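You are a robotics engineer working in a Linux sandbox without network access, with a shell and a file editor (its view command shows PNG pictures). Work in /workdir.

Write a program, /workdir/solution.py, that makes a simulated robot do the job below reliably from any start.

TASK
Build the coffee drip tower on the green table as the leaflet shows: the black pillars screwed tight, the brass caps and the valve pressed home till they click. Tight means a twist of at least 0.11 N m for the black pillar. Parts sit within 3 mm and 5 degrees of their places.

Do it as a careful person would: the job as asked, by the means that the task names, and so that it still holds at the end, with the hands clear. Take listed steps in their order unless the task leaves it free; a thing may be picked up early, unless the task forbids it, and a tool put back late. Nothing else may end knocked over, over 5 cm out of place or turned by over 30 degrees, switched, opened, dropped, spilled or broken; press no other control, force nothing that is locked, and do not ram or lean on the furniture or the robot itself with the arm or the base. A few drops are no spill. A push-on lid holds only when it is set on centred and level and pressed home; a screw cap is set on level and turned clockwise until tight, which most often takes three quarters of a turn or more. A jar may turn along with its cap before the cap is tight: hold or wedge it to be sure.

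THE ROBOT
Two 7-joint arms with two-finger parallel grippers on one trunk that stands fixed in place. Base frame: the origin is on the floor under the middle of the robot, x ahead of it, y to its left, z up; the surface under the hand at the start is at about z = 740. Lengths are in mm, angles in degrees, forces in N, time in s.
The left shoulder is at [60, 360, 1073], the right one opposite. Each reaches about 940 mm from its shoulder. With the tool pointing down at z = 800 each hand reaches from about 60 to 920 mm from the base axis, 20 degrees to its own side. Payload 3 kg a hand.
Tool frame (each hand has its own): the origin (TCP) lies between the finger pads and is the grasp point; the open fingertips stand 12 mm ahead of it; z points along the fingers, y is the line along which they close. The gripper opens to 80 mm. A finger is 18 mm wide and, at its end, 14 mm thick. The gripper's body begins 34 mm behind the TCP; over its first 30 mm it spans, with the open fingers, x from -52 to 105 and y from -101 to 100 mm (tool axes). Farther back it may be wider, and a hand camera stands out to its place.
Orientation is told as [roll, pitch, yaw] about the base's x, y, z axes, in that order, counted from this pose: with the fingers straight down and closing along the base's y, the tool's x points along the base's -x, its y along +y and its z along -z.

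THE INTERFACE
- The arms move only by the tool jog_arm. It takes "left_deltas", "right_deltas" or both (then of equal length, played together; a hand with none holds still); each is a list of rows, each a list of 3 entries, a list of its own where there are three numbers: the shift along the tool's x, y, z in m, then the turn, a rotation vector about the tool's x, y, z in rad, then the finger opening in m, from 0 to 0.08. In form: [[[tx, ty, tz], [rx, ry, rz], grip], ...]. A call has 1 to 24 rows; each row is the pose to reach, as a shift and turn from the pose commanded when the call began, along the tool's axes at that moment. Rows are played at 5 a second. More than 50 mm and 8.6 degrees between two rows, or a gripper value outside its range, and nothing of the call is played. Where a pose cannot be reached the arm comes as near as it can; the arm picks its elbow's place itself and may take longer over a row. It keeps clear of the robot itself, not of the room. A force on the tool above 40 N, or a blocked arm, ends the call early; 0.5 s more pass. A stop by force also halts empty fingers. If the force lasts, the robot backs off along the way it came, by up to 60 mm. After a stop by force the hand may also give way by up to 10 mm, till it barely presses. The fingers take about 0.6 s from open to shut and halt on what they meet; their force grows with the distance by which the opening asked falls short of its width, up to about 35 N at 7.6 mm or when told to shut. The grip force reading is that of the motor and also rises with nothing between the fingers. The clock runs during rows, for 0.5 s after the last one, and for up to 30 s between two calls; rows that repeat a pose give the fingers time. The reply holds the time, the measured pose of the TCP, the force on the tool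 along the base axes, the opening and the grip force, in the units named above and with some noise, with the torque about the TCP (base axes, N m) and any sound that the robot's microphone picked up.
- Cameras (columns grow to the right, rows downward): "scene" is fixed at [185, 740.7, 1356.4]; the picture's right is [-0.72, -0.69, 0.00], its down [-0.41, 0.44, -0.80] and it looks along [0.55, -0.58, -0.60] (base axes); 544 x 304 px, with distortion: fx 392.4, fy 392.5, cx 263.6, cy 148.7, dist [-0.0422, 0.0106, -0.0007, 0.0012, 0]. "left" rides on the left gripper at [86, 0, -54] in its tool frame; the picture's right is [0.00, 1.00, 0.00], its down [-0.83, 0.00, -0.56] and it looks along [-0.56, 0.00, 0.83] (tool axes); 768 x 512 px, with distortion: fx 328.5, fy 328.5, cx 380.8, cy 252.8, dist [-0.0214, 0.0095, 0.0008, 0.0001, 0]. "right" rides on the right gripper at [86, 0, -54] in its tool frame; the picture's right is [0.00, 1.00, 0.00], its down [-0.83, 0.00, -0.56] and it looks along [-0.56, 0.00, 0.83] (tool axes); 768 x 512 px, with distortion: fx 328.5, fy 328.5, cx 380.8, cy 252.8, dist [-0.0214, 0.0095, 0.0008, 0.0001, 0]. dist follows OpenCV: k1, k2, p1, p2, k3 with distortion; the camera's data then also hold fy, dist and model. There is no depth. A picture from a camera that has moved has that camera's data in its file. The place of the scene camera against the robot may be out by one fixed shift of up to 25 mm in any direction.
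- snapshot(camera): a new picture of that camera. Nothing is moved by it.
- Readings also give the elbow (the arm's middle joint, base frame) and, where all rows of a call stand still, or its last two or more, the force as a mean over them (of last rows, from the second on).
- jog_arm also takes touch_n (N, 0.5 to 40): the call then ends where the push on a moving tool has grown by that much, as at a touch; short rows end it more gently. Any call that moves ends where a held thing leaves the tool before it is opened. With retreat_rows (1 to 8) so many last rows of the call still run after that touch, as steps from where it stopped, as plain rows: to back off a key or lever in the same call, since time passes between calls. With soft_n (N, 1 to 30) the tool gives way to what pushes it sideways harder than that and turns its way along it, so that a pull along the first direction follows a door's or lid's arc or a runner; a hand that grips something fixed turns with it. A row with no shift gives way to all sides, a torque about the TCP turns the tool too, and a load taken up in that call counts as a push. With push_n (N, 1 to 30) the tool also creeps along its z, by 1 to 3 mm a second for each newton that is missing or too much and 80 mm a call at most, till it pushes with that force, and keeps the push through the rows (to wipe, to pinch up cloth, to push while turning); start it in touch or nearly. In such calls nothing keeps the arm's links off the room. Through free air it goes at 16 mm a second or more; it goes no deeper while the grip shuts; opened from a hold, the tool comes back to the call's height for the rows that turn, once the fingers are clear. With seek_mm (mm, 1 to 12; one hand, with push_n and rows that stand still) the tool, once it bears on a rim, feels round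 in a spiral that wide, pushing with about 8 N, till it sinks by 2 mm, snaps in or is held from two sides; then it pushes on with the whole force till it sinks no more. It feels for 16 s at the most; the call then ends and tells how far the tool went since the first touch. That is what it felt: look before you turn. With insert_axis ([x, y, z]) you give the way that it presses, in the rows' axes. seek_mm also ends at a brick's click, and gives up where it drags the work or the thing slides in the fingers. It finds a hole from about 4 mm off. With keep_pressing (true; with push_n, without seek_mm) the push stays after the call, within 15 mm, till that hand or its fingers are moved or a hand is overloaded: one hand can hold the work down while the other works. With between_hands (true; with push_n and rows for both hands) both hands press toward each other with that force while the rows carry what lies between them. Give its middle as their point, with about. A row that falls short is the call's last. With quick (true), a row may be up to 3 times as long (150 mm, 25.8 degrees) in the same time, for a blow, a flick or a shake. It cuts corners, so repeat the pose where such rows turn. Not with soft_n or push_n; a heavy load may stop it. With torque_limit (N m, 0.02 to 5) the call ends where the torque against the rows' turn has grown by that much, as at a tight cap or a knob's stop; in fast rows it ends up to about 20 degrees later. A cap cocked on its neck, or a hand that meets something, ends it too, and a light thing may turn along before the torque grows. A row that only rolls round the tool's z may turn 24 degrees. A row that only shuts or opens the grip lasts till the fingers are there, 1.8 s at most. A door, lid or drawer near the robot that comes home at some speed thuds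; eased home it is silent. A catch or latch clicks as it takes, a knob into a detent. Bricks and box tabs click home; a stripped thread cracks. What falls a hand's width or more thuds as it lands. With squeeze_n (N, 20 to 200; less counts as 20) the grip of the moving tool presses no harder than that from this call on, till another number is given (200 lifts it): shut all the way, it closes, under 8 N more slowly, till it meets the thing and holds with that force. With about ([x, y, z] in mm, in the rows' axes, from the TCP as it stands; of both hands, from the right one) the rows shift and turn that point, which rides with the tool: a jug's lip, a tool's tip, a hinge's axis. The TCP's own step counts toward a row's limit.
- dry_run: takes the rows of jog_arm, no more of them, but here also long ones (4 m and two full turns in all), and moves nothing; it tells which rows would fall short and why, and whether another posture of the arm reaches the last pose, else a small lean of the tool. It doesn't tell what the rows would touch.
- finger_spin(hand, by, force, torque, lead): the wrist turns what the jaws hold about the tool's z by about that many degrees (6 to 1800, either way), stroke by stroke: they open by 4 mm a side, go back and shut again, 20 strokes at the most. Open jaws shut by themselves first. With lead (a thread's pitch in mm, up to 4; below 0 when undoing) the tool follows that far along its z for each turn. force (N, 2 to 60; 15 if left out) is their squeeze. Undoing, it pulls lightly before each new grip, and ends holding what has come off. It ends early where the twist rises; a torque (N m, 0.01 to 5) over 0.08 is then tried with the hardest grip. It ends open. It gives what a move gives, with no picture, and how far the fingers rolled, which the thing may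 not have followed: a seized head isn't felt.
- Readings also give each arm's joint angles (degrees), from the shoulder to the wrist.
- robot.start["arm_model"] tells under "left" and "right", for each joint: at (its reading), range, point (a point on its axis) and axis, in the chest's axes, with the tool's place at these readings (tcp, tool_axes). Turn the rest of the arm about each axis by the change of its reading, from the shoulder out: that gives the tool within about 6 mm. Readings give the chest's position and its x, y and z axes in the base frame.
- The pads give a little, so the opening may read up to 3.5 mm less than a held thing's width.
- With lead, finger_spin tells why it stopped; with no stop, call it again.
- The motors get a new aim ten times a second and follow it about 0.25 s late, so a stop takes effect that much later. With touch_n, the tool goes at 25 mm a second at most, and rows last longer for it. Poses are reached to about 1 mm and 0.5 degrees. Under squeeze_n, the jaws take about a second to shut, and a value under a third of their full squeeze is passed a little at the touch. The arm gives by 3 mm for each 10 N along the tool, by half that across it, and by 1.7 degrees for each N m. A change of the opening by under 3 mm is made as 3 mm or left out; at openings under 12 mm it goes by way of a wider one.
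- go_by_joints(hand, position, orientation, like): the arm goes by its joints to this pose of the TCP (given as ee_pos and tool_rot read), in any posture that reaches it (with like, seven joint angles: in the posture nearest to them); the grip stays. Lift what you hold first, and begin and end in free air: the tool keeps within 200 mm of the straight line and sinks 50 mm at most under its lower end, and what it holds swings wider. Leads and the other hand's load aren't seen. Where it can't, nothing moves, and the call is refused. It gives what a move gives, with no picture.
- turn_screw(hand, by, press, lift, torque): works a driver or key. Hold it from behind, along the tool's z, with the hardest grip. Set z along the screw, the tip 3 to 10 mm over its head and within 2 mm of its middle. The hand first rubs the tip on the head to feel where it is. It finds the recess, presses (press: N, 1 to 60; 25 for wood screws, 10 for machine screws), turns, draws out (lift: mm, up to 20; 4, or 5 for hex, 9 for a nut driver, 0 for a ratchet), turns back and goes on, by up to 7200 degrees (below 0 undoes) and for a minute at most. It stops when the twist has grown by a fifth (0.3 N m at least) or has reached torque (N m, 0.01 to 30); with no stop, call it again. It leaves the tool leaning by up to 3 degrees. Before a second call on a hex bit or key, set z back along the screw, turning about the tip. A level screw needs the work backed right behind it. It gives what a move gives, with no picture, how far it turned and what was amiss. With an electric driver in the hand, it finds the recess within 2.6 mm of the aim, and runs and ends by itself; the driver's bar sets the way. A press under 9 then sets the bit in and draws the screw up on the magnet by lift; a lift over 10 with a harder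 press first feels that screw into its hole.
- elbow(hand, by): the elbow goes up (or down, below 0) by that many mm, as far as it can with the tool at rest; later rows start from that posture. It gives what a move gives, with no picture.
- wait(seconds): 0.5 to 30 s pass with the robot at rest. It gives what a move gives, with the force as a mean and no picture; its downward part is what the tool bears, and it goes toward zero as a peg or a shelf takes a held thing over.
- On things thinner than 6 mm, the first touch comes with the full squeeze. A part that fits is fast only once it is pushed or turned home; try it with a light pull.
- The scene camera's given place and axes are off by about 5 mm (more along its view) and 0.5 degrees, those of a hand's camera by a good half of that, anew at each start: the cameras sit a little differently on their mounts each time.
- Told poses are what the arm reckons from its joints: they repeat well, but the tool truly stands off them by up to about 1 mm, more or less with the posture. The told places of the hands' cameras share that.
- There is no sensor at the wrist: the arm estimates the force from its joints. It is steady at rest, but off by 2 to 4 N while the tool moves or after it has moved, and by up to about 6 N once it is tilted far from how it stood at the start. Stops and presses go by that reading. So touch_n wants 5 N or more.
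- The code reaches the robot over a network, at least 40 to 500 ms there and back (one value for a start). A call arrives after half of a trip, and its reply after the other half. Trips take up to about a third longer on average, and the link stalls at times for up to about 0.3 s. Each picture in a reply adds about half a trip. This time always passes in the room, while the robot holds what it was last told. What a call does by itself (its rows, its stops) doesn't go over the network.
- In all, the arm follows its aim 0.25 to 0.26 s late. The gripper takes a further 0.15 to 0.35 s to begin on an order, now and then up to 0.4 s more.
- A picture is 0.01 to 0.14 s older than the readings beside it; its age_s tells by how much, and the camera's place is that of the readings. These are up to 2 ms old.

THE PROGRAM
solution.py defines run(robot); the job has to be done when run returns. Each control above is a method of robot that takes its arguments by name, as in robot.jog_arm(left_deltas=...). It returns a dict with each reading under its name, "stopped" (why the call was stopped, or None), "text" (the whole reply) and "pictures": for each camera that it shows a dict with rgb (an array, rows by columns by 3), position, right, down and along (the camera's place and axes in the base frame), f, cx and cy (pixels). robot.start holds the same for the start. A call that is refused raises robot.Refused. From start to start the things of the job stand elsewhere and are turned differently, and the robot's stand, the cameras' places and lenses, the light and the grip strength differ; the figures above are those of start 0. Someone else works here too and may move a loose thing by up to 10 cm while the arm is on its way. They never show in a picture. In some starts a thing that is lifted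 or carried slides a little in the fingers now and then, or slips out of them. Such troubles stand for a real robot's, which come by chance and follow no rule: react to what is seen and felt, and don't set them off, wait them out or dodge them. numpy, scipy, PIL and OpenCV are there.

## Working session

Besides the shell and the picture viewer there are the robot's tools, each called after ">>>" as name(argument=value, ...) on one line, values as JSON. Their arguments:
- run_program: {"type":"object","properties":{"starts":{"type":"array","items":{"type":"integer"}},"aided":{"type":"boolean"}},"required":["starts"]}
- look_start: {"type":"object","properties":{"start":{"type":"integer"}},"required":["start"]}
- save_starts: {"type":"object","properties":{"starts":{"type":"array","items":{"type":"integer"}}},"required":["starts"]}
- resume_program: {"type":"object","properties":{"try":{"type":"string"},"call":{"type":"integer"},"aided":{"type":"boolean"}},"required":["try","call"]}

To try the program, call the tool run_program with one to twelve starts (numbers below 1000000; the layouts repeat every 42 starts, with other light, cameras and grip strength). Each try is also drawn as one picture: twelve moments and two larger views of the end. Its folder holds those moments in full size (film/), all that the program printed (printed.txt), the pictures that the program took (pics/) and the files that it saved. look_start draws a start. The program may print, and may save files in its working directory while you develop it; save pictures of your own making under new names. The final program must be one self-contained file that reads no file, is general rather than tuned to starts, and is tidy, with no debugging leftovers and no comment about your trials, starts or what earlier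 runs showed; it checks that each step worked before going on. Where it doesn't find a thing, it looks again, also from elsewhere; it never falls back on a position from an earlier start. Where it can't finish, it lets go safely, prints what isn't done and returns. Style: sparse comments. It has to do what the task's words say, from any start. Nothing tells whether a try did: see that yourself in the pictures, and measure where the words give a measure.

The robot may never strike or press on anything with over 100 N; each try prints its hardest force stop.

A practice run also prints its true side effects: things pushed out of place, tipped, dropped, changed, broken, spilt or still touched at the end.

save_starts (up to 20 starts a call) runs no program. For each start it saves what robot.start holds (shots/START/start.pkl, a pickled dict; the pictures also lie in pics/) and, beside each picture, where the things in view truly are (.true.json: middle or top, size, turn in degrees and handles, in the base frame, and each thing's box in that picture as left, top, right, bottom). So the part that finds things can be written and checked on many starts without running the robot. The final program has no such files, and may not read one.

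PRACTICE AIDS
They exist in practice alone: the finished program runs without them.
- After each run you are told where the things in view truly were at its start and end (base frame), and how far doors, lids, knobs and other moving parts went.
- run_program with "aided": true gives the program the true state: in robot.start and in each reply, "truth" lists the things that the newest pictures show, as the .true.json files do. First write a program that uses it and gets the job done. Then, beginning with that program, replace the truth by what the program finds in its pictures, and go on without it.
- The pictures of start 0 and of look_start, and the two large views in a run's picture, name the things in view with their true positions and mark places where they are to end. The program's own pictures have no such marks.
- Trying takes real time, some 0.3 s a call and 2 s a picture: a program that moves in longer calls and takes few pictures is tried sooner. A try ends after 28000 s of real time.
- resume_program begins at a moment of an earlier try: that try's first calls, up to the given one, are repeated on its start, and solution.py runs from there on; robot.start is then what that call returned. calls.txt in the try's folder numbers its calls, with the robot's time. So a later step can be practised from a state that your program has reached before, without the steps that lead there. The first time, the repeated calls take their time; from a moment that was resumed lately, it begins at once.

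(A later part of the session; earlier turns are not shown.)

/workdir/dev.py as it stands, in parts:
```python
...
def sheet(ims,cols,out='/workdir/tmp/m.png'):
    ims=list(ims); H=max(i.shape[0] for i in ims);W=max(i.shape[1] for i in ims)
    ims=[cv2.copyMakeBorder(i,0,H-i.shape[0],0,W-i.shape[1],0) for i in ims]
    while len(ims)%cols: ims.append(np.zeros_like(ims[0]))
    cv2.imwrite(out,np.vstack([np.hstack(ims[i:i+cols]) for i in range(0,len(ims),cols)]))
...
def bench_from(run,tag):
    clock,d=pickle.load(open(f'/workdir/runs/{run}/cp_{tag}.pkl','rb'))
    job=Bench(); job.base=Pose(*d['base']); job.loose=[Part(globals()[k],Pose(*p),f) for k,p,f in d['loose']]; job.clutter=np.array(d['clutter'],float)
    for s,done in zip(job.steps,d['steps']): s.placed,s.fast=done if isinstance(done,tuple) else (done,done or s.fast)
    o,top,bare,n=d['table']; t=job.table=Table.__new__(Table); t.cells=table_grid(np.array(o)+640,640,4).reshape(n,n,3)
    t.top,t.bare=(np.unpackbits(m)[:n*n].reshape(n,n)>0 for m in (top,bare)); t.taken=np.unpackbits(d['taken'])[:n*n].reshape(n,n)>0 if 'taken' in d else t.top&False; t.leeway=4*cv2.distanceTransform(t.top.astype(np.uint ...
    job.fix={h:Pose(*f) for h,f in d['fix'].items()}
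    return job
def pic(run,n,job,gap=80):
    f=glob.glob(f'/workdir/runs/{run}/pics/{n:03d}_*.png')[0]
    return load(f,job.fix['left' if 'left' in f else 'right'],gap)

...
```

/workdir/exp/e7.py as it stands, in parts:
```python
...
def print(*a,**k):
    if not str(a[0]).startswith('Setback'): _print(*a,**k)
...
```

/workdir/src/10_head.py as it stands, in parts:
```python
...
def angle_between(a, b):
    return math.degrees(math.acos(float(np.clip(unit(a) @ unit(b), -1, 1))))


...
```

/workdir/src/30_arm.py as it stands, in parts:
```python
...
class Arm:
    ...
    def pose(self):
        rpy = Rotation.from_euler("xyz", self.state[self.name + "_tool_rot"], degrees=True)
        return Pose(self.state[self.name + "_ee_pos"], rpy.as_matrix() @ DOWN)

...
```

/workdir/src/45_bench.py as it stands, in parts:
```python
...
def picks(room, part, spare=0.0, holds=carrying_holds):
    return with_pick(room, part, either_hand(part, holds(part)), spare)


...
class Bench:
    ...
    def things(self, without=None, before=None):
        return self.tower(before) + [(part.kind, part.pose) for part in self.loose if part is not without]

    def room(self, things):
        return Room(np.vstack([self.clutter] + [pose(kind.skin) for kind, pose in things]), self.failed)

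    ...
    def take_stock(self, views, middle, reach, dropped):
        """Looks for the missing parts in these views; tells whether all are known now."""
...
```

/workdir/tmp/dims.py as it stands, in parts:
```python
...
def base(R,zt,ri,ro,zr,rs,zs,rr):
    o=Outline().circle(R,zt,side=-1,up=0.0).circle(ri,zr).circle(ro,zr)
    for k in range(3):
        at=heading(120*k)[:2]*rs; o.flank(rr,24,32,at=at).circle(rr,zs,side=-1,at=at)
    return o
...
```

```bash
cd /workdir && cat src/10_head.py src/25_parts.py src/28_reach.py src/30_arm.py | cut -c1-220
```

```text
"""Builds the coffee drip tower. Lengths are in mm and angles in degrees, base frame, unless said otherwise."""
import collections
import contextlib
import copy
import itertools
import math

import cv2
import numpy as np
from scipy.spatial import cKDTree
from scipy.spatial.transform import Rotation

HANDS = ("left", "right")
SIDE = {"left": 1, "right": -1}
TABLE = 740.0
X, Y, Z = np.eye(3)
DOWN = np.diag([-1.0, 1.0, -1.0])
LENS = np.array([86.2, 0.0, -54.1])
GAZE = np.array([-0.562, 0.0, 0.827])
MOUNT = np.array([Y, np.cross(GAZE, Y), GAZE]).T


class Trouble(Exception):
    """A step did not work."""


def first(items):
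    return items[0]


def unit(v):
    v = np.asarray(v, float)
    return v / np.maximum(np.linalg.norm(v, axis=-1, keepdims=True), 1e-9)


def dist(a, b):
    return float(np.linalg.norm(np.asarray(a, float) - b))


def turn(vector):
    return Rotation.from_rotvec(vector, degrees=True).as_matrix()


def turn_of(matrix):
    return Rotation.from_matrix(matrix).as_rotvec(degrees=True)


def heading(angle):
    return np.array([math.cos(math.radians(angle)), math.sin(math.radians(angle)), 0.0])


def bearing(v):
    return math.degrees(math.atan2(v[1], v[0]))


def wrap(angle, period=360.0):
    return (angle + period / 2) % period - period / 2


def angle_between(a, b):
    return math.degrees(math.acos(float(np.clip(unit(a) @ unit(b), -1, 1))))


def tool(yaw, lean=0.0):
    """Fingers down, camera looking toward yaw; a lean swings the fingertips that way."""
    return turn(Z * yaw) @ turn(Y * -lean) @ DOWN


class Pose:
    def __init__(self, p, R=None):
        self.p = np.array(p, float)
        self.R = np.eye(3) if R is None else np.array(R, float)

    def __matmul__(self, other):
        return Pose(self.p + self.R @ other.p, self.R @ other.R)

    def __call__(self, points):
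        return np.asarray(points, float) @ self.R.T + self.p

    def inv(self):
        return Pose(-self.R.T @ self.p, self.R.T)

    def shifted(self, by):
        return Pose(self.p + by, self.R)

    @property
    def axis(self):
        return self.R[:, 2]

    @property
    def yaw(self):
        return bearing(self.R[:, 0])


def upright(p, yaw=0.0):
    return Pose(p, turn(Z * yaw))


def alike(pose, period):
    return [pose @ upright([0, 0, 0], a) for a in range(0, 360, period or 15)]


def twist(a, b):
    return math.degrees(math.acos(min(max((np.sum(a.R * b.R) - 1) / 2, -1), 1)))


def ring_outline():
    lobe = Outline().circle(4.6, 10, at=(58, 0)).circle(13.2, 10, at=(58, 0), arc=(-80, 80)).circle(40.8, 10, arc=(26, 94))
    for side in (-1, 1):
        lobe.line([39, side * 16.2, 10], [58, side * 13.4, 10])
    ring = Outline().circle(23.5, 10)
    for k in range(3):
        ring.join(lobe, upright([0, 0, 0], 120 * k))
    return ring


def base_outline():
    base = Outline().circle(77.5, 21.4, side=-1).circle(34.6, 28.2).circle(38.1, 28.2)
    for x, y in POSTS:
        base.flank(3, 24, 33, at=(x, y)).circle(3, 34, side=-1, at=(x, y))
    return base


def pin_outline(top):
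    return Outline().flank(3.8, 101, top - 3, step=1.5).circle(3.2, top - 0.8, side=-1).circle(3.8, 100, side=1)


def round_pillar(r, top):
    return pin_outline(top).flank(r, 1, 99).rim(r, 0, -1).rim(r, 100, 1)


def black_outline():
    pillar = pin_outline(124)
    for k in range(6):
        a, b, face = heading(60 * k - 30) * 10.9, heading(60 * k + 30) * 10.9, heading(60 * k)
        pillar.line(a + Z * 100, b + Z * 100, -face, 2).line(a, b, face, 2)
        pillar.crease(a, a + Z * 100, heading(60 * k - 60), face)
    return pillar


def cap_outline():
    return Outline().flank(8, 0.5, 12.5, step=1).dome(8, 12.3).rim(8, 0, -1).circle(4.2, 0, up=-1)


def vessel_outline(top):
    return Outline().rim(27.9, top, 1).circle(24.9, top, up=1).flank(27.9, 23, top - 2).circle(19.8, 0.5, up=-1).circle(27.9, 18, up=-1)


class Kind:
    """solids are (x, y, radius, from z, to z); the fingers close on width with their tips at height tip.
    They come with an opening that is wider by slack, and go with one that is wider by leave.
    plain is an outline that fits however the part is turned about its axis."""

    def __init__(self, name, outline, solids, width=0, tip=0, period=0, slack=16, leave=8, plain=None):
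        self.name, self.outline, self.width, self.tip, self.period = name, outline, width, tip, period
        self.slack, self.leave, self.plain = slack, leave, plain or outline
        self.solids = np.array([s if len(s) == 5 else (0, 0, *s) for s in solids], float)
        self.radius = float((np.hypot(*self.solids[:, :2].T) + self.solids[:, 2]).max())
        self.height = float(self.solids[:, 4].max())
        self.skin = np.vstack([cylinder_skin(*s) for s in self.solids])


def cylinder_skin(x, y, r, z0, z1):
    levels = [(r, z) for z in np.linspace(z0, z1, 2 + int((z1 - z0) / 14))] + [(s, z1) for s in np.arange(r - 12, 0, -12)]
    return np.array([heading(a) * s + [x, y, z] for s, z in levels for a in np.linspace(0, 360, 6 + int(s * 0.6), endpoint=False)])


POSTS = np.array([heading(120 * k)[:2] * 58 for k in range(3)])
BASE = Kind("base", base_outline(), [(78, 0, 21.4), (38, 21, 23)] + [(x, y, 3, 23, 34) for x, y in POSTS], period=120)
BLACK = Kind("black pillar", black_outline(), [(10.2, 0, 100), (3.8, 100, 124)], 19, 85, 60, plain=round_pillar(10.2, 124))
BEECH = Kind("beech pillar", round_pillar(10.4, 119), [(10.4, 0, 100), (3.8, 100, 119)], 21, 84)
RING = Kind("walnut ring", ring_outline(),
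            [(40.8, 0, 10)] + [(x * s, y * s, r, 0, 10) for x, y in POSTS for s, r in ((1, 13.2), (0.75, 15))], 19.3, 1.5, 120,
            plain=Outline().circle(23.5, 10).circle(40.8, 10))
CARAFE = Kind("carafe", Outline().rim(23.8, 68.2, 1).circle(21, 68.2, up=1).circle(24, 48.2, side=1).circle(24, 61.8, side=1)
              .flank(32.3, 3, 13).flank(32.3, 16, 44, 25).rim(31.7, 3, -1).flank(24, 49, 66),
              [(32, 0, 16), (28, 16, 32), (24, 32, 68)], 48, 57)
GLASS = Kind("grounds glass", vessel_outline(68.2).circle(27.9, 56, side=1).circle(27.9, 66, side=1).circle(27.9, 56, side=-1),
             [(22, 0, 12), (28, 12, 68)], 56, 52)
TANK = Kind("drip tank", vessel_outline(78.1).circle(27.9, 34, side=1).circle(27.9, 64, side=1), [(22, 0, 12), (28, 12, 78)], 56, 62)
FILTER = Kind("stem filter", Outline().circle(17.6, 3.2, side=-1).circle(17.6, 0, side=1).flank(6.2, 40, 51, step=1.5)
              .circle(6.1, 52, side=-1).circle(6.2, 39, side=1).flank(1.9, 12, 36), [(18, 0, 3), (2, 3, 39), (6.2, 39, 53)], 12.4, 46, leave=3)
SPREADER = Kind("drip spreader", Outline().rim(28, 16.5, 1).circle(25.7, 16.5, up=1).flank(28, 7, 15).rim(28, 6.9, -1)
                .circle(24, 0, up=-1), [(23, 0, 7), (28, 7, 16.5)], 56, 8.5)
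COVER = Kind("tank cover", Outline().circle(27.7, 16.7, up=1, far=True).circle(7.2, 17.2, up=1).flank(27.9, 8, 15).rim(27.8, 7.2, -1)
             .circle(24, 0, up=-1).circle(7.2, 0, up=-1), [(23, 0, 7), (28, 7, 17)], 56, 8.5)
VALVE = Kind("drip valve", Outline().flank(5.8, 93, 111, step=1.5).circle(5.8, 92, side=1).circle(4.3, 114.4, side=-1)
             .flank(2.1, 20, 90).circle(9, 14), [(7, 0, 10), (9, 10, 14), (2.1, 14, 92), (5.8, 92, 115)], 11.6, 96)
CAP = Kind("brass cap", cap_outline(), [(8, 0, 15), (5.5, 15, 20)], 16, 5, slack=10)
RODS = (BLACK, BEECH, VALVE)


RACK_MIDDLE, RACK_SIZE = np.array([2.0, -22.0]), np.array([184.0, 204.0])


def rack_outline():
    """The rack's top, about the middle one of the black pillars."""
    corners = [np.append(RACK_MIDDLE + RACK_SIZE / 2 * signs, 12) for signs in ((1, 1), (-1, 1), (-1, -1), (1, -1))]
    rack = Outline()
    for a, b in zip(corners, corners[1:] + corners[:1]):
        rack.line(a, b, np.cross(Z, unit(b - a)))
    return rack


def rack_skin():
    top = [(*(RACK_MIDDLE + RACK_SIZE * share), 12) for share in itertools.product(np.linspace(-0.45, 0.45, 13), repeat=2)]
    pins = [(x, y, z) for x in (-65, 0, 70) for y in (-55, 0, 55) for z in (19, 26)]
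    return np.vstack([rack_outline().points, top, pins, cylinder_skin(-35, -105, 12, 12, 26)])


def tilted(middle, axis, kind):
    """The pose of a part with its middle there and its y level."""
    R = turn(Z * bearing(axis)) @ turn(Y * angle_between(axis, Z))
    return Pose(middle - R[:, 2] * kind.outline.middle, R)


def on_side(kind):
    """How the part lies on a level top, with its middle over the origin."""
    tilt, height = {CAP: (101, 8), VALVE: (92, 7.5), CARAFE: (98.5, 29), FILTER: (103, 12.3)}.get(kind, (90, kind.radius))
    return tilted(Z * height, turn(Y * tilt) @ Z, kind)


class Part:
    def __init__(self, kind, pose, floor=TABLE):
        self.kind, self.pose, self.floor = kind, pose, floor
        self.ease = None

    @property
    def tilt(self):
        return angle_between(self.pose.axis, Z)

    @property
    def lying(self):
        return self.tilt > (8 if self.kind in RODS else 45)

    @property
    def upturned(self):
        return self.tilt > 140

    @property
    def skin(self):
        return self.pose(self.kind.skin)

    @property
    def outline(self):
        return self.kind.plain if self.lying else self.kind.outline

    @property
    def middle(self):
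        return self.pose(Z * self.kind.outline.middle)

    @property
    def at_origin(self):
        """Its pose if it were set down over the origin, much as it rests now."""
        return on_side(self.kind) if self.lying or self.kind is VALVE else upright(np.zeros(3))


# ---------------------------------------------------------------- reach and clearance

SHOULDER = {"left": np.array([60.0, 360.0, 1073.0]), "right": np.array([60.0, -360.0, 1073.0])}
PARK = {"left": Pose([430, 500, 1100], tool(0)), "right": Pose([430, -500, 1100], tool(0))}
UPPER_ARM, FOREARM, WRIST_OFFSET, HAND_LENGTH = 326.6, 392.8, 88.0, 207.0
FOREARM_KINK = math.atan2(82.5, 384)
STRAY = 22.0


def cross(a, b):
    return np.array([a[1] * b[2] - a[2] * b[1], a[2] * b[0] - a[0] * b[2], a[0] * b[1] - a[1] * b[0]])


def direction(v):
    return v / max(math.sqrt(v @ v), 1e-9)


class Posture:
    """The arm with its tool at pose and its elbow up, or swung aside by that angle."""

    def __init__(self, hand, pose, swing=0.0):
        shoulder, z = SHOULDER[hand], pose.axis
        self.hand, self.pose, self.knuckle = hand, pose, pose.p - HAND_LENGTH * z
        forearm = direction((self.knuckle - shoulder) * [1, 1, 0]) + 0.2 * Z
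        for _ in range(5):
            out = direction(forearm - (forearm @ z) * z)
            self.wrist = self.knuckle - WRIST_OFFSET * out
            self.span = math.sqrt((self.wrist - shoulder) @ (self.wrist - shoulder))
            along = (self.wrist - shoulder) / self.span
            up = direction(Z - along[2] * along)
            up = up * math.cos(math.radians(swing)) + cross(along, up) * math.sin(math.radians(swing)) if swing else up
            foot = min((UPPER_ARM ** 2 - FOREARM ** 2 + self.span ** 2) / (2 * self.span), UPPER_ARM)
            self.crook = math.sqrt(max(UPPER_ARM ** 2 - foot ** 2, 0))
            self.elbow = shoulder + foot * along + self.crook * up
            bone, side = direction(self.wrist - self.elbow), cross(up, along)
            forearm = bone * math.cos(FOREARM_KINK) + cross(side, bone) * math.sin(FOREARM_KINK)
        self.forearm, self.hinge = forearm, direction(cross(forearm, z))
        self.bend = math.degrees(math.acos(max(-1, min(1, forearm @ z))))
        self.roll = math.degrees(math.acos(max(-1, min(1, self.hinge @ side))))
        spin = math.degrees(math.atan2(pose.R[:, 1] @ -out, pose.R[:, 0] @ -out))
        self.spin = wrap(spin * -SIDE[hand] - 45) + 45
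        offsets = (p - PARK[hand].p * [1, -1, 1] for p in (pose.p - 70 * z, self.knuckle))
        self.from_other_hand = min(math.hypot(x, y, min(up, 0)) for x, y, up in offsets)

    @property
    def excess(self):
        """Above 0 where it is beyond the arm's range."""
        return max(250 - self.span, self.span - 716, 14 - self.bend, self.bend - 160, self.roll - 115,
                   -108 - self.spin, self.spin - 197, 240 - self.from_other_hand)

    @property
    def strain(self):
        return (max(self.span - 670, 0) / 25) ** 2 + (max(30 - self.bend, 0) / 12) ** 2 + (self.roll / 70) ** 2 \
            + (self.spin / 110) ** 2 + (max(330 - self.span, 0) / 50) ** 2

    @property
    def links(self):
        """Capsules round the wrist and forearm: two ends and a radius."""
        z, wrist, middle = self.pose.axis, self.wrist, self.wrist - 250 * self.forearm
        left, right = wrist - 70 * self.hinge, wrist + 70 * self.hinge
        return ((self.pose.p - 145 * z, self.knuckle - 10 * z, 50), (self.knuckle, wrist, 50), (left, right, 54),
                (left, middle, 50), (right, middle, 50), (wrist, middle, 62), (middle, self.elbow, 75))


def hand_boxes(gap):
    """The hand in its tool frame: lower and upper corners. The first four are the fingers."""
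    h = gap / 2
    boxes = [((-9, h, -5), (9, h + 15, 12)), ((-9, -h - 15, -5), (9, -h, 12)),
             ((-10.5, h + 5, -34), (10.5, h + 26, -5)), ((-10.5, -h - 26, -34), (10.5, -h - 5, -5)),
             ((-19, -102, -100), (19, 102, -34)), ((-32, -50, -105), (32, 50, -75)), ((-52, -21, -82), (-28, 21, -41)),
             ((73, -16, -84), (109, 16, -45)), ((19, -6, -95), (73, 6, -66)), ((-80, -80, -160), (80, 80, -104))]
    return np.array(boxes, float)


CORNERS = np.array(list(itertools.product((0, 1), repeat=3)))


def heights(pose, boxes):
    """How far each box is above the table."""
    return (boxes[:, CORNERS, np.arange(3)] @ pose.R[2]).min(1) + pose.p[2] - TABLE


class Room:
    """Everything to keep clear of, as points, and the hands and poses that have proved bad."""

    def __init__(self, points, failed=()):
        self.points, self.failed = points, failed

    def gaps(self, pose, boxes):
        """The distance of each box from the nearest obstacle."""
        near = self.points - pose.p
        near = near[np.einsum("ij,ij->i", near, near) < 215 ** 2] @ pose.R
        if not len(near):
            return np.full(len(boxes), 50.0)
        outside = np.maximum(np.maximum(boxes[:, None, 0] - near, near - boxes[:, None, 1]), 0)
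        return np.sqrt(np.einsum("ijk,ijk->ij", outside, outside).min(1))

    def gap_round(self, kind, pose):
        """The distance of a part from the table and the nearest obstacle."""
        near = pose.inv()(self.points[np.abs(self.points - pose.p).max(1) < 170])[:, None]
        x, y, r, low, high = kind.solids.T
        beside, beyond = np.hypot(near[..., 0] - x, near[..., 1] - y) - r, np.maximum(low - near[..., 2], near[..., 2] - high)
        return np.hypot(np.maximum(beside, 0), np.maximum(beyond, 0)).min(initial=pose(kind.skin)[:, 2].min() - TABLE)

    def has_failed(self, hand, pose):
        return any(hand == name and dist(pose.p, bad.p) < 25 and twist(pose, bad) < 11 for name, bad in self.failed)

    def links_gap(self, posture):
        links = posture.links
        lowest = min(min(a[2], b[2]) - r for a, b, r in links)
        high, gap = self.points[self.points[:, 2] > lowest - 70], min(70.0, lowest - TABLE)
        for a, b, r in links if len(high) else ():
            share = np.clip((high - a) @ (b - a) / ((b - a) @ (b - a)), 0, 1)
            off = high - a - share[:, None] * (b - a)
            gap = min(gap, math.sqrt(np.einsum("ij,ij->i", off, off).min()) - r)
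        return gap

    def arm_gap(self, posture):
        """The least gap round the arm, whose elbow may stray to either side."""
        gap = self.links_gap(posture)
        return min([gap] + [self.links_gap(Posture(posture.hand, posture.pose, swing)) for swing in (-STRAY, STRAY) if gap < 60])


# ---------------------------------------------------------------- the arms

SHORT = "it fell short"


def between(a, b, share):
    return Pose(a.p + (b.p - a.p) * share, a.R @ turn(turn_of(a.R.T @ b.R) * share))


def steps_to(a, b, shift=40.0, swing=7.5):
    turning = turn_of(a.R.T @ b.R)
    count = max(1, math.ceil(dist(a.p, b.p) / shift), math.ceil(np.linalg.norm(turning) / swing))
    shares = np.arange(1, count + 1)[:, None] / count
    return [Pose(p, a.R @ R) for p, R in zip(a.p + (b.p - a.p) * shares, turn(turning * shares))]


class Arm:
    def __init__(self, robot, name, state):
        self.robot, self.name, self.state = robot, name, state
        self.opening = min(80.0, self.gap)
        self.fix = Pose(np.zeros(3))
        self.part = self.hold = None
        self.clicked = False

    @property
    def pose(self):
        rpy = Rotation.from_euler("xyz", self.state[self.name + "_tool_rot"], degrees=True)
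        return Pose(self.state[self.name + "_ee_pos"], rpy.as_matrix() @ DOWN)

    @property
    def gap(self):
        return float(self.state[self.name + "_finger_gap"])

    @property
    def strayed(self):
        posture = Posture(self.name, self.pose)
        return dist(posture.elbow, self.state[self.name + "_elbow"]) > max(math.radians(STRAY) * posture.crook, 35)

    @property
    def contorted(self):
        sag = Posture(self.name, self.pose).elbow[2] - self.state[self.name + "_elbow"][2]
        return sag > 140 or max(map(abs, self.state[self.name + "_joint angles"][:3])) > 140

    @property
    def load(self):
        return [(self.part.kind, self.pose @ self.hold)] if self.part else []

    def call(self, control, **arguments):
        try:
            reply = getattr(self.robot, control)(**arguments)
        except self.robot.Refused as refusal:
            raise Trouble(f"{control} was refused: {refusal}") from refusal
        self.state.update(reply)
        self.clicked |= any(line.startswith("heard") and "snap" in line for line in reply["text"].splitlines())
        return reply

    def rows(self, poses):
        back = self.pose.inv()
        moves = [back @ pose for pose in poses]
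        return [[(m.p / 1000).tolist(), np.radians(turn_of(m.R)).tolist(), self.opening / 1000] for m in moves]

    def jog(self, poses, **options):
        return self.call("jog_arm", **{self.name + "_deltas": self.rows(poses)}, **options)

    def move(self, *stations, shift=40.0, **options):
        """Goes through the stations in straight lines, easing in and out of each; gives why it stopped, if it did."""
        poses = []
        for a, b in zip((self.pose, *stations), stations):
            steps = steps_to(a, b, shift)
            if len(steps) > 2 and shift > 10:
                steps = [between(a, steps[0], 0.4), *steps[:-1], between(steps[-2], b, 0.6), b]
            poses += steps + [b] * (b is not stations[-1])
        for i in range(0, len(poses), 24):
            if i and (dist(self.pose.p, poses[i].p) > 49 or twist(self.pose, poses[i]) > 8.5):
                return SHORT
            stopped = self.jog(poses[i:i + 24], **options)["stopped"]
            if stopped:
                return stopped
        return None

    def lift(self, by, **options):
        return self.move(self.pose.shifted(Z * by), **options)

    def grip(self, opening, **options):
        self.opening = float(np.clip(opening, 0, 80))
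        self.jog([self.pose] * 2, **options)

    def raise_elbow(self):
        for _ in range(2):
            if self.strayed:
                with contextlib.suppress(Trouble):
                    self.call("elbow", hand=self.name, by=150)

    def look(self):
        return View(self.robot.snapshot(camera=self.name)["pictures"][self.name], self.gap, self.fix)
```

```bash
cd /workdir && cat dev.py | head -80 && cat tmp/t19.py && ls runs/049_start48 | head -30
```

```text
import glob,json,os,sys,pickle,time
sys.path.append("/workdir")
exec(''.join(open(f).read() for f in sorted(glob.glob('/workdir/src/*.py'))))
np.set_printoptions(precision=2,suppress=True,linewidth=170)
def fix_of(c): return Pose(c[:3],Rotation.from_rotvec(c[3:]).as_matrix())
def load(f,fix=None,gap=80):
    f=f[:-4] if f.endswith('.png') else f
    d=json.load(open(f+'.json')); d['rgb']=cv2.imread(f+'.png')[...,::-1]
    v=View(d,gap,fix or Pose(np.zeros(3))); v.name=f; return v
def L0(run,n):
    f=glob.glob(f'/workdir/runs/{run}_start0/pics/{n}_*.png')[0]; h='left' if 'left' in f else 'right'
    return load(f,fix_of(np.load(f'/workdir/tmp/cal0_{h}.npy')))
def show(view,outline,pose,size=360,hidden=None,pad=12,text=''):
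    _,px,n=trace(view,outline,pose,hidden)
    if not len(px): px=view.project(pose.p[None])
    c=(px.min(0)+px.max(0))/2; w=(px.max(0)-px.min(0)).max()+2*pad; s=size/w
    M=np.array([[-s,0,size/2+s*c[0]],[0,-s,size/2+s*c[1]]])
    im=cv2.warpAffine(np.ascontiguousarray(view.rgb[...,::-1]),M,(size,size),flags=cv2.INTER_CUBIC)
    for p in px@M[:,:2].T+M[:,2]: cv2.circle(im,(int(p[0]*8),int(p[1]*8)),8,(255,0,255),-1,cv2.LINE_AA,3)
    cv2.putText(im,text,(3,12),0,0.42,(0,0,255),1)
    return im
def sheet(ims,cols,out='/workdir/tmp/m.png'):
    ims=list(ims); H=max(i.shape[0] for i in ims);W=max(i.shape[1] for i in ims)
    ims=[cv2.copyMakeBorder(i,0,H-i.shape[0],0,W-i.shape[1],0) for i in ims]
    while len(ims)%cols: ims.append(np.zeros_like(ims[0]))
    cv2.imwrite(out,np.vstack([np.hstack(ims[i:i+cols]) for i in range(0,len(ims),cols)]))
def survey_views(run):
    clock,st=pickle.load(open(f'/workdir/runs/{run}/cp_00.pkl','rb'))
    fs=sorted(f for f in glob.glob(f'/workdir/runs/{run}/pics/*.png') if 'scene' not in f)
    return [load(f,Pose(*st['fix']['left' if 'left' in f else 'right'])) for f in fs],Pose(*st['base'])
def ortho(views,middle,reach=520,step=2,z=TABLE):
    g=table_grid(middle,reach,step); g[:,2]=z; n=int(len(g)**.5)
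    st=[]
    for v in views:
        px=v.project(g); c=v.pick(v.rgb,px).astype(np.float32); c[~v.sees(px)]=np.nan; st.append(c)
    import warnings
    with warnings.catch_warnings():
        warnings.simplefilter('ignore'); m=np.nan_to_num(np.nanmedian(st,0))
    return np.ascontiguousarray(m.reshape(n,n,3)[::-1,::-1,::-1].astype(np.uint8)),g,n
def bench_from(run,tag):
    clock,d=pickle.load(open(f'/workdir/runs/{run}/cp_{tag}.pkl','rb'))
    job=Bench(); job.base=Pose(*d['base']); job.loose=[Part(globals()[k],Pose(*p),f) for k,p,f in d['loose']]; job.clutter=np.array(d['clutter'],float)
    for s,done in zip(job.steps,d['steps']): s.placed,s.fast=done if isinstance(done,tuple) else (done,done or s.fast)
    o,top,bare,n=d['table']; t=job.table=Table.__new__(Table); t.cells=table_grid(np.array(o)+640,640,4).reshape(n,n,3)
    t.top,t.bare=(np.unpackbits(m)[:n*n].reshape(n,n)>0 for m in (top,bare)); t.taken=np.unpackbits(d['taken'])[:n*n].reshape(n,n)>0 if 'taken' in d else t.top&False; t.leeway=4*cv2.distanceTransform(t.top.astype(np.uint8),cv2.DIST_L2,3)
    job.fix={h:Pose(*f) for h,f in d['fix'].items()}
    return job
def pic(run,n,job,gap=80):
    f=glob.glob(f'/workdir/runs/{run}/pics/{n:03d}_*.png')[0]
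    return load(f,job.fix['left' if 'left' in f else 'right'],gap)

def holds_of(run,only=''):
    """yields (tag, kind, hold before, view, bench, truth, try number) for each check_hold of a run"""
    import re
    d=f'/workdir/runs/{run}'; fs=sorted(f for f in glob.glob(d+'/pics/*.png') if '000_' not in f); cp='00'; i=0; n=0; K={k.name:k for k in LOOKS}
    for l in open(d+'/log.txt'):
        if l.startswith('== checkpoint'): cp=l.split()[2]
        if l.startswith('PLAN'): n=0
        if l.startswith('  hold'):
            tag=l.split()[-1]; name,hp,hR,fp,fR,gap,clock,hand,truth=pickle.load(open(f'{d}/{tag}_hold.pkl','rb')); n+=1
            est=np.array(re.search(r'gap \S+ \[(.*?)\]',l)[1].split(),float); h=Pose(hp,hR); k=K[name]
            for j in range(i,len(fs)):
                c=json.load(open(fs[j][:-4]+'.json')); tool_=Pose(c['position'],np.array([c[x] for x in('right','down','along')]).T)@Pose(LENS,MOUNT).inv()
                if hand in fs[j] and dist((tool_@h)(Z*k.outline.middle),est)<12: i=j+1; break
            else: continue
            if only in name: yield tag,k,h,load(fs[j],Pose(fp,fR),gap),bench_from(run,cp),truth,n
def fk(M,q):
    T=Pose(np.zeros(3)); out=[]
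    for p,a,at,x in zip(M['point'],M['axis'],M['at'],q):
        R=turn(unit(a)*(x-at)); p=np.array(p); out.append((T(p)+Z*1073,T.R@unit(a))); T=T@Pose(p-R@p,R)
    return out,T(M['tcp'])+Z*1073
exec(open('/workdir/dev.py').read())
job=bench_from('045_start41','20'); job.loose=[p for p in job.loose if p.kind is not VALVE]
V=[pic('045_start41',n,job) for n in (515,517,519)]
job.take_stock(V,np.array([557,-70,740.]),190,True); p=job.loose[-1]; print(p.middle,p.pose.axis)
t=time.time(); tr,final=job.plan([s for s in job.steps if not s.done][0]); print(tr.cost,tr.hand,tr.hold.inv().p,(tr.start@tr.hold.inv()).axis,final,time.time()-t)
calls.txt
cp_00.pkl
cp_01.pkl
cp_02.pkl
cp_03.pkl
cp_04.pkl
cp_05.pkl
cp_06.pkl
cp_07.pkl
cp_08.pkl
cp_09.pkl
cp_10.pkl
cp_11.pkl
cp_12.pkl
cp_s1.pkl
cp_s10.pkl
cp_s2.pkl
cp_s3.pkl
cp_s4.pkl
cp_s5.pkl
cp_s6.pkl
cp_s7.pkl
cp_s8.pkl
cp_s9.pkl
d001_black_pillar.jpg
d002_hold.jpg
d002_hold.pkl
d003_black_pillar.jpg
d004_seat.jpg
d005_black_pillar.jpg
```

```bash
cd /workdir && cat exp/hooks.py exp/monkey.py exp/e7.py exp/util.py cp.py | cut -c1-200
```

```text
def hook(name):
    def deco(f):
        old=getattr(Job,name)
        setattr(Job,name,lambda self,*a,**k:f(old,self,*a,**k))
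    return deco
D=lambda g:'%.0f/%.0f'%(wrap(bearing(g.R[:,1])-90),np.degrees(np.arcsin(-g.R[2,0])))
@hook('plan')
def _(old,self,step):
    t=time.process_time(); r=old(self,step); (cost,hand,part,hold,start,end),final=r
    log('PLAN',part.kind.name,hand,'cost %.1f'%cost,'pick',part.middle,D(start@hold.inv()),'put' if final else 'stage %s'%end.p,D(end@hold.inv()),'%.1fs'%(time.process_time()-t)); return r
_likeness=likeness
def likeness(views,part,hidden=None):
    s=_likeness(views,part,hidden)
    if len(views)==1 and views[0] is N.get('view') and not N.get('seeking'): log('  likeness %.2f'%s,part.middle,truth_of(part.kind,part.middle),overlay(views[0],[(part.outline,part.pose,hidden)],part
    return s
@hook('seek')
def _(old,self,step):
    N['seeking']=True; log('SEEK',self.lost_near)
    try: old(self,step)
    finally: N['seeking']=False
@hook('refresh')
def _(old,self,views):
    L=list(self.loose); b=self.base; old(self,views); log('  refresh',len(views),'base',self.base.p[:2]-b.p[:2],'%.1f'%(self.base.yaw-b.yaw),'forgot',[(p.kind.name,p.middle) for p in L if p not in sel
@hook('find_in_seat')
def _(old,self,views,step):
    n=len(self.loose); old(self,views,step); log('  in seat',step.placed,[(p.middle,p.pose.axis) for p in self.loose[n:]])
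@hook('fasten')
def _(old,self,step):
    log('FASTEN',step.kind.name); old(self,step)
@hook('take')
def _(old,self,arm,part,hold):
    p0=part.pose; old(self,arm,part,hold); log('  took: moved',part.pose.p-p0.p,'gap',arm.gap,'hold',relative(arm.hold,hold))
@hook('take_stock')
def _(old,self,views,middle,reach,dropped):
    n=len(self.loose); r=old(self,views,middle,reach,dropped); log('  stock',len(views),r,[(p.kind.name,np.round(p.middle).tolist(),round(angle_between(p.pose.axis,Z)),round(_likeness(views,p,screen_r
@hook('check_hold')
def _(old,self,arm,view):
    h0=arm.hold; old(self,arm,view); k=arm.part.kind; s=match([view],arm.part.outline,view.tool@arm.hold)[0]
    tag=overlay(view,[(arm.part.outline,view.tool@arm.hold,None)],'hold'); P=view.tool@arm.hold
    pickle.dump((k.name,h0.p,h0.R,arm.fix.p,arm.fix.R,arm.gap,N['clock'],arm.name,N.get('truth')),open('%s_hold.pkl'%tag,'wb'))
    log('  hold',relative(arm.hold,h0),'score %.2f gap %.1f'%(s,arm.gap),P(Z*k.outline.middle),'tilt %.1f'%angle_between(P.axis,Z),truth_of(k,arm.pose.p),tag); return s
@hook('check_tower')
def _(old,self,arm,view,step):
    try: r=old(self,arm,view,step)
    except Trouble: r=None; raise
    finally:
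        hid=self.screen(arm,self.base.p); g=(r or self.base@step.seat)@step.seat.inv(); built=self.built()
        items=[(built,g,hid)]+([(arm.part.kind.outline,view.tool@arm.hold,None)] if arm.part else [])
        log('  tower',self.base.p[:2],'%.1f'%self.base.yaw,'guides',g.p[:2]-self.base.p[:2],'%.1f'%(g.yaw-self.base.yaw),'score %.2f %.2f'%(match([view],built,g,hidden=hid)[0],match([view],outline_of(
    return r
@hook('insert')
def _(old,self,arm,step,end):
    old(self,arm,step,end); log('  inserted: short %.1f'%((arm.pose@arm.hold).p[2]-TABLE-step.seat.p[2]))
_locate=locate
def locate(*a,**k):
    N['located']=r=_locate(*a,**k); return r
@hook('check_seat')
def _(old,self,arm,step):
    try: old(self,arm,step)
    finally: p=(self.base@step.seat); q,s=N['located']; log('  seat %.2f'%s,(q.p-p.p)[:2],'base',self.base.p[:2],'%.1f'%self.base.yaw,truth_of(step.kind,p.p),overlay(N['view'],[(step.kind.outline,p,sc
@hook('travel')
def _(old,self,arm,goal):
    try: old(self,arm,goal)
    except Trouble as e:
        P=Posture(arm.name,goal); log('  travel failed',e,arm.pose.p,goal.p,turn_of(arm.pose.R.T@goal.R),arm.state[arm.name+'_joint angles'],'model',np.round([P.span,P.bend,P.roll,P.spin]),P.elbow,arm
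@hook('advance')
def _(old,self,step):
    try: old(self,step)
    except Trouble as e: log('!! TROUBLE',e); raise
    N['n']=N.get('n',0)+1; checkpoint(self,'%02d'%N['n'])
@hook('survey')
def _(old,self,pictures):
    old(self,pictures); checkpoint(self,'00')
@hook('take')
def _(old,self,arm,part,hold):
    old(self,arm,part,hold)
    D=globals().get('DROP')
    if D and D[0][0] in part.kind.name:
        _,xy,up,tip=D.pop(0); now=arm.pose@arm.hold
        if xy=='seat':
            step=[s for s in self.steps if not s.done][0]; R=(N['plan'].end).R; p=(self.base@step.seat).p+[tip,0,up]
        else:
            R=turn(X*tip)@now.R; p=np.array([*(np.array(xy[1:])+self.base.p[:2] if xy[0]=='b' else xy),TABLE+up])
        self.travel(arm,(Pose(p,R)@arm.hold.inv()).shifted(Z*50)); arm.lift(-50,shift=10)
        arm.grip(arm.gap+14); arm.lift(45); arm.grip(0); log('DROPPED',part.kind.name,p); self.check_grip(arm)
@hook('plan')
def _(old,self,step):
    r=old(self,step); N['plan']=r[0]; return r
@hook('shoving')
def _(old,self,part):
    t=time.process_time(); r=old(self,part); log('SHOVE',part.kind.name,part.middle,r[0],r[1].p,D(r[1]),r[2].p-r[1].p,'%.1fs'%(time.process_time()-t)); return r
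@hook('untangle')
def _(old,self,arm):
    j=arm.state[arm.name+'_joint angles']; p=arm.pose.p; old(self,arm); log('UNTANGLE',arm.name,p,j,arm.pose.p,arm.state[arm.name+'_joint angles'])
@hook('travel')
def _(old,self,arm,goal):
    old(self,arm,goal); sag=Posture(arm.name,arm.pose).elbow[2]-arm.state[arm.name+'_elbow'][2]; j=arm.state[arm.name+'_joint angles']
    if sag>70 or max(map(abs,j[:3]))>100: log('  sag %.0f'%sag,arm.name,arm.pose.p,j)
_raise=Arm.raise_elbow
def raise_elbow(self):
    if self.strayed:
        P=Posture(self.name,self.pose); d=lambda:dist(P.elbow,self.state[self.name+'_elbow']); a=d(); p=self.pose.p; _raise(self); log('  elbow %s crook %.0f off %.0f -> %.0f'%(self.name,P.crook,a,d()
Arm.raise_elbow=raise_elbow
_way_out=way_out
def way_out(room,arm):
    r=_way_out(room,arm)
    if r[0] or r[1]: log('  WAYOUT',r)
    return r
MONKEY=0.2
@hook('approach')
def _(old,self,arm,*a):
    rng=N.setdefault('rng',np.random.default_rng(int(abs(self.base.p[0]*1000)+arm.state['clock']*10)))
    N['armed']=bool(arm.part) and rng.random()<MONKEY*(0.6 if arm.part and arm.part.kind in (BLACK,BEECH,CAP) else 1.5)
    try: old(self,arm,*a)
    finally: N['armed']=False; N['fuse']=None
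_move=Arm.move
def move(self,*st,**o):
    if N.get('armed') and self.part and not o:
        N['armed']=False; n=sum(len(steps_to(a,b))+3 for a,b in zip((self.pose,*st),st)); N['fuse']=int(N['rng'].random()*max(n-3,1))
    return _move(self,*st,**o)
Arm.move=move
_jog=Arm.jog
def jog(self,poses,**o):
    f=N.get('fuse')
    if f is None or not self.part or o: return _jog(self,poses,**o)
    if f>=len(poses): N['fuse']-=len(poses); return _jog(self,poses)
    N['fuse']=None; f=min(f,21); rows=self.rows((poses+[poses[-1]]*3)[:f+3])
    for r in rows[f:]: r[2]=min(0.08,(self.gap+12)/1000)
    self.call('jog_arm',**{self.name+'_deltas':rows})
    self.opening=0; r=_jog(self,[self.pose]*3); r['stopped']='monkey'; log('MONKEY',self.part.kind.name,self.pose.p,'clock',r['clock']); return r
Arm.jog=jog
@hook('seek')
def _(old,self,step):
    if self.lost_near is not None:
        N['s']=N.get('s',0)+1; d=snapshot_state(self); d['lost']=self.lost_near.tolist(); pickle.dump((self.arms['left'].state['clock'],d),open('cp_s%d.pkl'%N['s'],'wb')); log('-- state s%d'%N['s'])
    old(self,step)
_print=print
def print(*a,**k):
    if not str(a[0]).startswith('Setback'): _print(*a,**k)
def run(robot):
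    job=Job(robot)
    try:
        if 'STATES' in globals():
            state=STATES[min(STATES,key=lambda c:abs(c-robot.start['clock']))]; restore(job,state); globals().update(STEPS=state['STEPS'],DROP=state['DROP'])
        else:
            job.survey(robot.start['pictures'])
        n=0
        for step in job.steps:
            n+=not step.done
            if n>globals().get('STEPS',99): break
            job.do(step)
        job.wind_up()
        print('finished',job.arms['left'].state['clock'],[s.done for s in job.steps].count(True))
    except Trouble as e: job.wind_up(); print('TROUBLE',e,[s.done for s in job.steps].count(True))
    except Exception: print(traceback.format_exc()[-400:])
np.set_printoptions(precision=1,suppress=True,linewidth=170)
import re,pickle,base64,zlib,time,functools,traceback
N={'img':0}; LOG=open('log.txt','w',buffering=1)
def log(*a): print(*a,file=LOG)
def overlay(view,items,name,size=420,pad=25):
    pxs=[trace(view,o,p,h)[1] for o,p,h in items]; px=np.vstack(pxs+[view.project(items[0][1].p[None])] if not len(pxs[0]) else pxs[:1])
    c=(px.min(0)+px.max(0))/2; w=min((px.max(0)-px.min(0)).max()+2*pad,700); s=size/w
    M=np.array([[-s,0,size/2+s*c[0]],[0,-s,size/2+s*c[1]]])
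    im=cv2.warpAffine(np.ascontiguousarray(view.rgb[...,::-1]),M,(size,size),flags=cv2.INTER_CUBIC)
    for q,col in zip(pxs,[(255,0,255),(0,255,255),(255,255,0)]):
        for p in q@M[:,:2].T+M[:,2]: cv2.circle(im,(int(p[0]*8),int(p[1]*8)),7,col,-1,cv2.LINE_AA,3)
    N['img']+=1; f='d%03d_%s.jpg'%(N['img'],name.replace(' ','_')); cv2.imwrite(f,im); return f[:4]
_call=Arm.call
def call(self,control,**a):
    r=_call(self,control,**a)
    extra=[l for l in r['text'].split('\n') if l and not l.startswith(('chest','left','right','clock','truth','stops so far'))]
    if extra: log('    [%s %s %.0fs]'%(control,self.name,r['clock']),re.sub('stopped in row.*as much as was asked.*tool got','touch',' | '.join(extra))[:200],'z',round(self.pose.p[2],1),'F',np.array(s
    return r
Arm.call=call
_look=Arm.look
def look(self):
    r=self.robot.snapshot(camera=self.name); N['truth']=r.get('truth',[]); N['clock']=r.get('clock'); N['view']=v=View(r['pictures'][self.name],self.gap,self.fix); return v
Arm.look=look
def truth_of(kind,near):
    w=kind.name.split(); T=[t for t in N.get('truth',[]) if w[0] in t['name'] and w[-1] in t['name']]
    if not T: return ''
    t=min(T,key=lambda t:dist(t['centre'],near)); return 'T%s tilt %s'%(t['centre'],t['tilt'])
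def relative(hold,ref):
    d=hold@ref.inv(); return '%s %s'%(d.p,turn_of(d.R))
def snapshot_state(job):
    name={id(v):k for k,v in globals().items() if isinstance(v,Kind)}; P=lambda p:(p.p.tolist(),p.R.tolist())
    return dict(base=P(job.base),steps=[(s.placed,s.fast) for s in job.steps],loose=[(name[id(p.kind)],P(p.pose),p.floor) for p in job.loose],
        fix={h:P(a.fix) for h,a in job.arms.items()},opening={h:a.opening for h,a in job.arms.items()},clutter=np.round(job.clutter,1).astype(np.float32),
        table=(job.table.cells[0,0].tolist(),np.packbits(job.table.top),np.packbits(job.table.bare),len(job.table.top)),taken=np.packbits(job.table.taken),places=[(name[id(k)],p) for k,p in job.first_
def restore(job,d):
    job.base=Pose(*d['base']); job.loose=[Part(globals()[k],Pose(*p),f) for k,p,f in d['loose']]; job.clutter=np.array(d['clutter'],float)
    for s,done in zip(job.steps,d['steps']): s.placed,s.fast=done if isinstance(done,tuple) else (done,done or s.fast)
    for h,a in job.arms.items(): a.fix=Pose(*d['fix'][h]); a.opening=d['opening'][h]
    o,top,bare,n=d['table']; t=job.table=Table.__new__(Table); t.cells=table_grid(np.array(o)+640,640,4).reshape(n,n,3)
    t.top,t.bare=(np.unpackbits(m)[:n*n].reshape(n,n)>0 for m in (top,bare)); t.taken=np.unpackbits(d['taken'])[:n*n].reshape(n,n)>0 if 'taken' in d else t.top&False; t.leeway=4*cv2.distanceTransform(
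    job.lost_near=np.array(d['lost']) if 'lost' in d else None
def checkpoint(job,tag):
    clock=job.arms['left'].state['clock']
    pickle.dump((clock,snapshot_state(job)),open('cp_%s.pkl'%tag,'wb')); log('== checkpoint',tag,'clock',clock,'wall %.0f'%(time.time()-T0))
T0=time.time()
# cp.py RUN:TAG[:STEPS[:DROP[:CALL:KIND,x,y,lostx,losty]]] ... -> exp/state.py holding several states keyed by clock
import sys,pickle,glob,zlib,base64
S={}
for a in sys.argv[1:]:
    run,tag,*rest=a.split(':')
    d=f'/workdir/runs/{run}'
    clock,state=pickle.load(open(f'{d}/cp_{tag}.pkl','rb'))
    L=[l.split() for l in open(d+'/calls.txt')]
    c=min(L,key=lambda l:abs(float(l[1])-clock))
    state['STEPS']=int(rest[0]) if rest else 99; state['DROP']=eval(rest[1]) if len(rest)>1 else None
    if len(rest)>2:
        c=[l for l in L if l[0]==rest[2]][0]; clock=float(c[1]); k,x,y,lx,ly=rest[3].split(',')
        state['loose'].remove(min([p for p in state['loose'] if p[0]==k],key=lambda p:(p[1][0][0]-float(x))**2+(p[1][0][1]-float(y))**2)); state['lost']=[float(lx),float(ly),900]
    S[clock]=state; print(run,c,clock)
open('/workdir/exp/state.py','w').write('STATES=pickle.loads(zlib.decompress(base64.b64decode(%r)))\n'%base64.b64encode(zlib.compress(pickle.dumps(S))))
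```

```bash
cd /workdir && grep -n -A12 "MONKEY carafe" runs/049_start48/log.txt | cut -c1-260 | head -50; cat > tmp/t20.py <<'E'
exec(open('/workdir/dev.py').read())
job=bench_from('049_start48','s2')
print([(p.kind.name,p.middle,p.pose.axis) for p in job.loose], job.base.p)
E
python3 tmp/t20.py
```

```text
51:MONKEY carafe [ 488.7  276.3 1011.8] clock 581.2
52-  travel failed the carafe slipped out [ 488.7  276.3 1011.8] [574.2 165.3 962.6] [-1.3 -0.  -9.6] [-12.5, -16.3, 21.5, 144.9, 15.5, 49.9, -83.5] model [458.  42.   7.  58.] [ 172.3  319.6 1377. ] [52.1, 327.1, 1398.2]
53-!! TROUBLE the carafe slipped out
54--- state s1
55-SEEK [ 488.7  276.3 1011.8]
56-  refresh 3 base [-0.2 -1.1] 0.1 forgot []
57-  stock 3 True [('carafe', [401.0, 343.0, 769.0], 98, 0.61, 'T[402.0, 343.0, 769.0] tilt 99')]
58-!! TROUBLE no way to take and place the carafe
59-SHOVE carafe [401.2 343.1 769. ] right [344.9 328.  780.7] 15/25 [36.7  9.8  0. ] 5.3s
60-  elbow right crook 181 off 100 -> 26 [0.4 0.2 0.1]
61-== checkpoint 04 clock 640.0 wall 729
62--- state s2
63-SEEK [426.9 350.  769. ]
[('walnut ring', array([387.55, 244.01, 745.  ]), array([0., 0., 1.])), ('walnut ring', array([710.28, 343.31, 745.  ]), array([0., 0., 1.])), ('beech pillar', array([646.4 ,  25.13, 811.1 ]), array([0., 0., 1.])), ('beech pillar', array([644.07, -30.06, 811.1 ]), array([0., 0., 1.])), ('beech pillar', array([641.63, -84.64, 811.1 ]), array([0., 0., 1.])), ('drip tank', array([541.78, 290.36, 779.05]), array([0., 0., 1.])), ('tank cover', array([731.04, -34.45, 748.6 ]), array([0., 0., 1.])), ('stem filter', array([865.81,  42.86, 766.  ]), array([0., 0., 1.])), ('drip spreader', array([801.56, 166.72, 748.25]), array([0., 0., 1.])), ('grounds glass', array([750.49, 474.21, 774.1 ]), array([0., 0., 1.])),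 ('drip valve', array([ 534.31, -129.87,  812.2 ]), array([0., 0., 1.])), ('brass cap', array([428.52,  52.47, 748.  ]), array([ 0.01,  0.98, -0.19])), ('brass cap', array([ 573.46, -183.77,  748.  ]), array([ 0.75,  0.63, -0.19])), ('brass cap', array([435.48, -42.1 , 748.  ]), array([ 0.98,  0.02, -0.19]))] [574.1  163.91 740.  ]
```

```bash
cd /workdir && sed -n 63,80p runs/049_start48/log.txt | cut -c1-200; ls runs/049_start48/pics | sed -n 35,60p | tr '\n' ' '; awk '$2>575 && $2<625' runs/049_start48/calls.txt | cut -c1-100
```

```text
SEEK [426.9 350.  769. ]
  elbow left crook 322 off 139 -> 51 [-0.5  0.  -0.3]
  refresh 3 base [-0.   0.2] -0.0 forgot []
  stock 3 True [('carafe', [432.0, 342.0, 769.0], 98, 0.67, 'T[432.0, 343.0, 768.0] tilt 99')]
!! TROUBLE no way to take and place the carafe
SHOVE carafe [432.  342.5 769. ] left [491.9 326.4 812. ] -15/-0 [-36.7   9.8   0. ] 6.5s
== checkpoint 05 clock 688.2 wall 779
-- state s3
SEEK [406.3 349.4 769. ]
  refresh 3 base [-0.1 -0.2] 0.0 forgot []
  stock 3 True [('carafe', [415.0, 350.0, 769.0], 98, 0.6, 'T[415.0, 350.0, 769.0] tilt 99')]
!! TROUBLE no way to take and place the carafe
SHOVE carafe [415.  350.1 769. ] right [383.5 318.6 780.7] 45/25 [26.9 26.9  0. ] 6.5s
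== checkpoint 06 clock 739.5 wall 835
-- state s4
SEEK [433.8 369.  769. ]
  refresh 3 base [0. 0.] 0.0 forgot []
  stock 3 True [('carafe', [436.0, 375.0, 769.0], 98, 0.68, 'T[436.0, 375.0, 768.0] tilt 99')]
044_left.json 044_left.png 053_left.json 053_left.png 067_left.json 067_left.png 071_right.json 071_right.png 079_right.json 079_right.png 093_right.json 093_right.png 095_right.json 095_right.png 102_right.json 102_right.png 108_right.json 108_right.png 113_right.json 113_right.png 128_right.json 128_right.png 131_left.json 131_left.png 141_left.json 141_left.png 110 575.4 s jog_arm
111 576.4 s jog_arm
112 579.0 s jog_arm
113 581.2 s jog_arm
114 586.4 s jog_arm
115 586.6 s snapshot
116 590.0 s jog_arm
117 590.2 s snapshot
118 594.0 s jog_arm
119 594.2 s snapshot
120 622.5 s jog_arm
```

```bash
cd /workdir && ls runs/049_start48/pics | grep png | tr '\n' ' ' | cut -c1-900; cat > tmp/t20.py <<'E'
exec(open('/workdir/dev.py').read())
run='049_start48'
job=bench_from(run,'s1')
fs=sorted(glob.glob(f'runs/{run}/pics/*.png'))
ns=[int(os.path.basename(f)[:3]) for f in fs]
ns=[n for n in ns if 112<n<126]; print(ns)
V=[pic(run,n,job) for n in ns]
sheet([v.rgb[...,::-1] for v in V],2)
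E
python3 tmp/t20.py
```

```text
000_left.png 000_right.png 000_scene.png 004_left.png 006_left.png 009_left.png 011_left.png 014_left.png 016_left.png 019_left.png 023_right.png 026_right.png 028_right.png 031_right.png 033_right.png 036_right.png 040_right.png 044_left.png 053_left.png 067_left.png 071_right.png 079_right.png 093_right.png 095_right.png 102_right.png 108_right.png 113_right.png 128_right.png 131_left.png 141_left.png 143_left.png 145_left.png 157_left.png 159_left.png 162_left.png 169_left.png 172_left.png 174_left.png 186_left.png 188_left.png 190_left.png 198_left.png 200_left.png 202_left.png 210_left.png 212_left.png 215_left.png 223_left.png 225_left.png 227_left.png 235_left.png 237_left.png 239_left.png 247_left.png 249_left.png 252_left.png 264_left.png 266_left.png 268_left.png 
[113]
```

```bash
cd /workdir && cat > tmp/t20.py <<'E'
exec(open('/workdir/dev.py').read())
run='049_start48'
job=bench_from(run,'s1')
V=[pic(run,n,job) for n in (141,143,145)]
sheet([cv2.resize(v.rgb[...,::-1],None,fx=.7,fy=.7) for v in V],2)
job.take_stock(V,np.array([488,276,740.]),190,True); p=job.loose[-1]; print(p.kind.name,p.middle,p.pose.axis)
pickle.dump((p.pose.p,p.pose.R),open('tmp/car48.pkl','wb'))
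now=job.room(job.things(p))
for name,holds in (('fit',fitting_holds),('carry',carrying_holds)):
    H=holds(p); print(name,len(H),[(round(angle_between(h.axis,-Z)),round(c,1)) for h,c in H])
    T=picks(now,p,8,holds); print([(t.hand,round(t.cost,1),round(angle_between(t.hold.axis,-Z))) for t in T])
E
python3 tmp/t20.py
```

```text
carafe [401.18 343.07 769.  ] [-0.91  0.39 -0.15]
fit 6 [(64, 5.2), (64, 5.2), (56, 5.2), (56, 5.2), (49, 5.2), (49, 5.2)]
[]
carry 14 [(98, 0.0), (98, 0.0), (88, 0.2), (88, 0.2), (78, 0.6), (78, 0.6), (70, 1.3), (70, 1.3), (64, 2.0), (64, 2.0), (56, 2.8), (56, 2.8), (49, 3.8), (49, 3.8)]
[]
```

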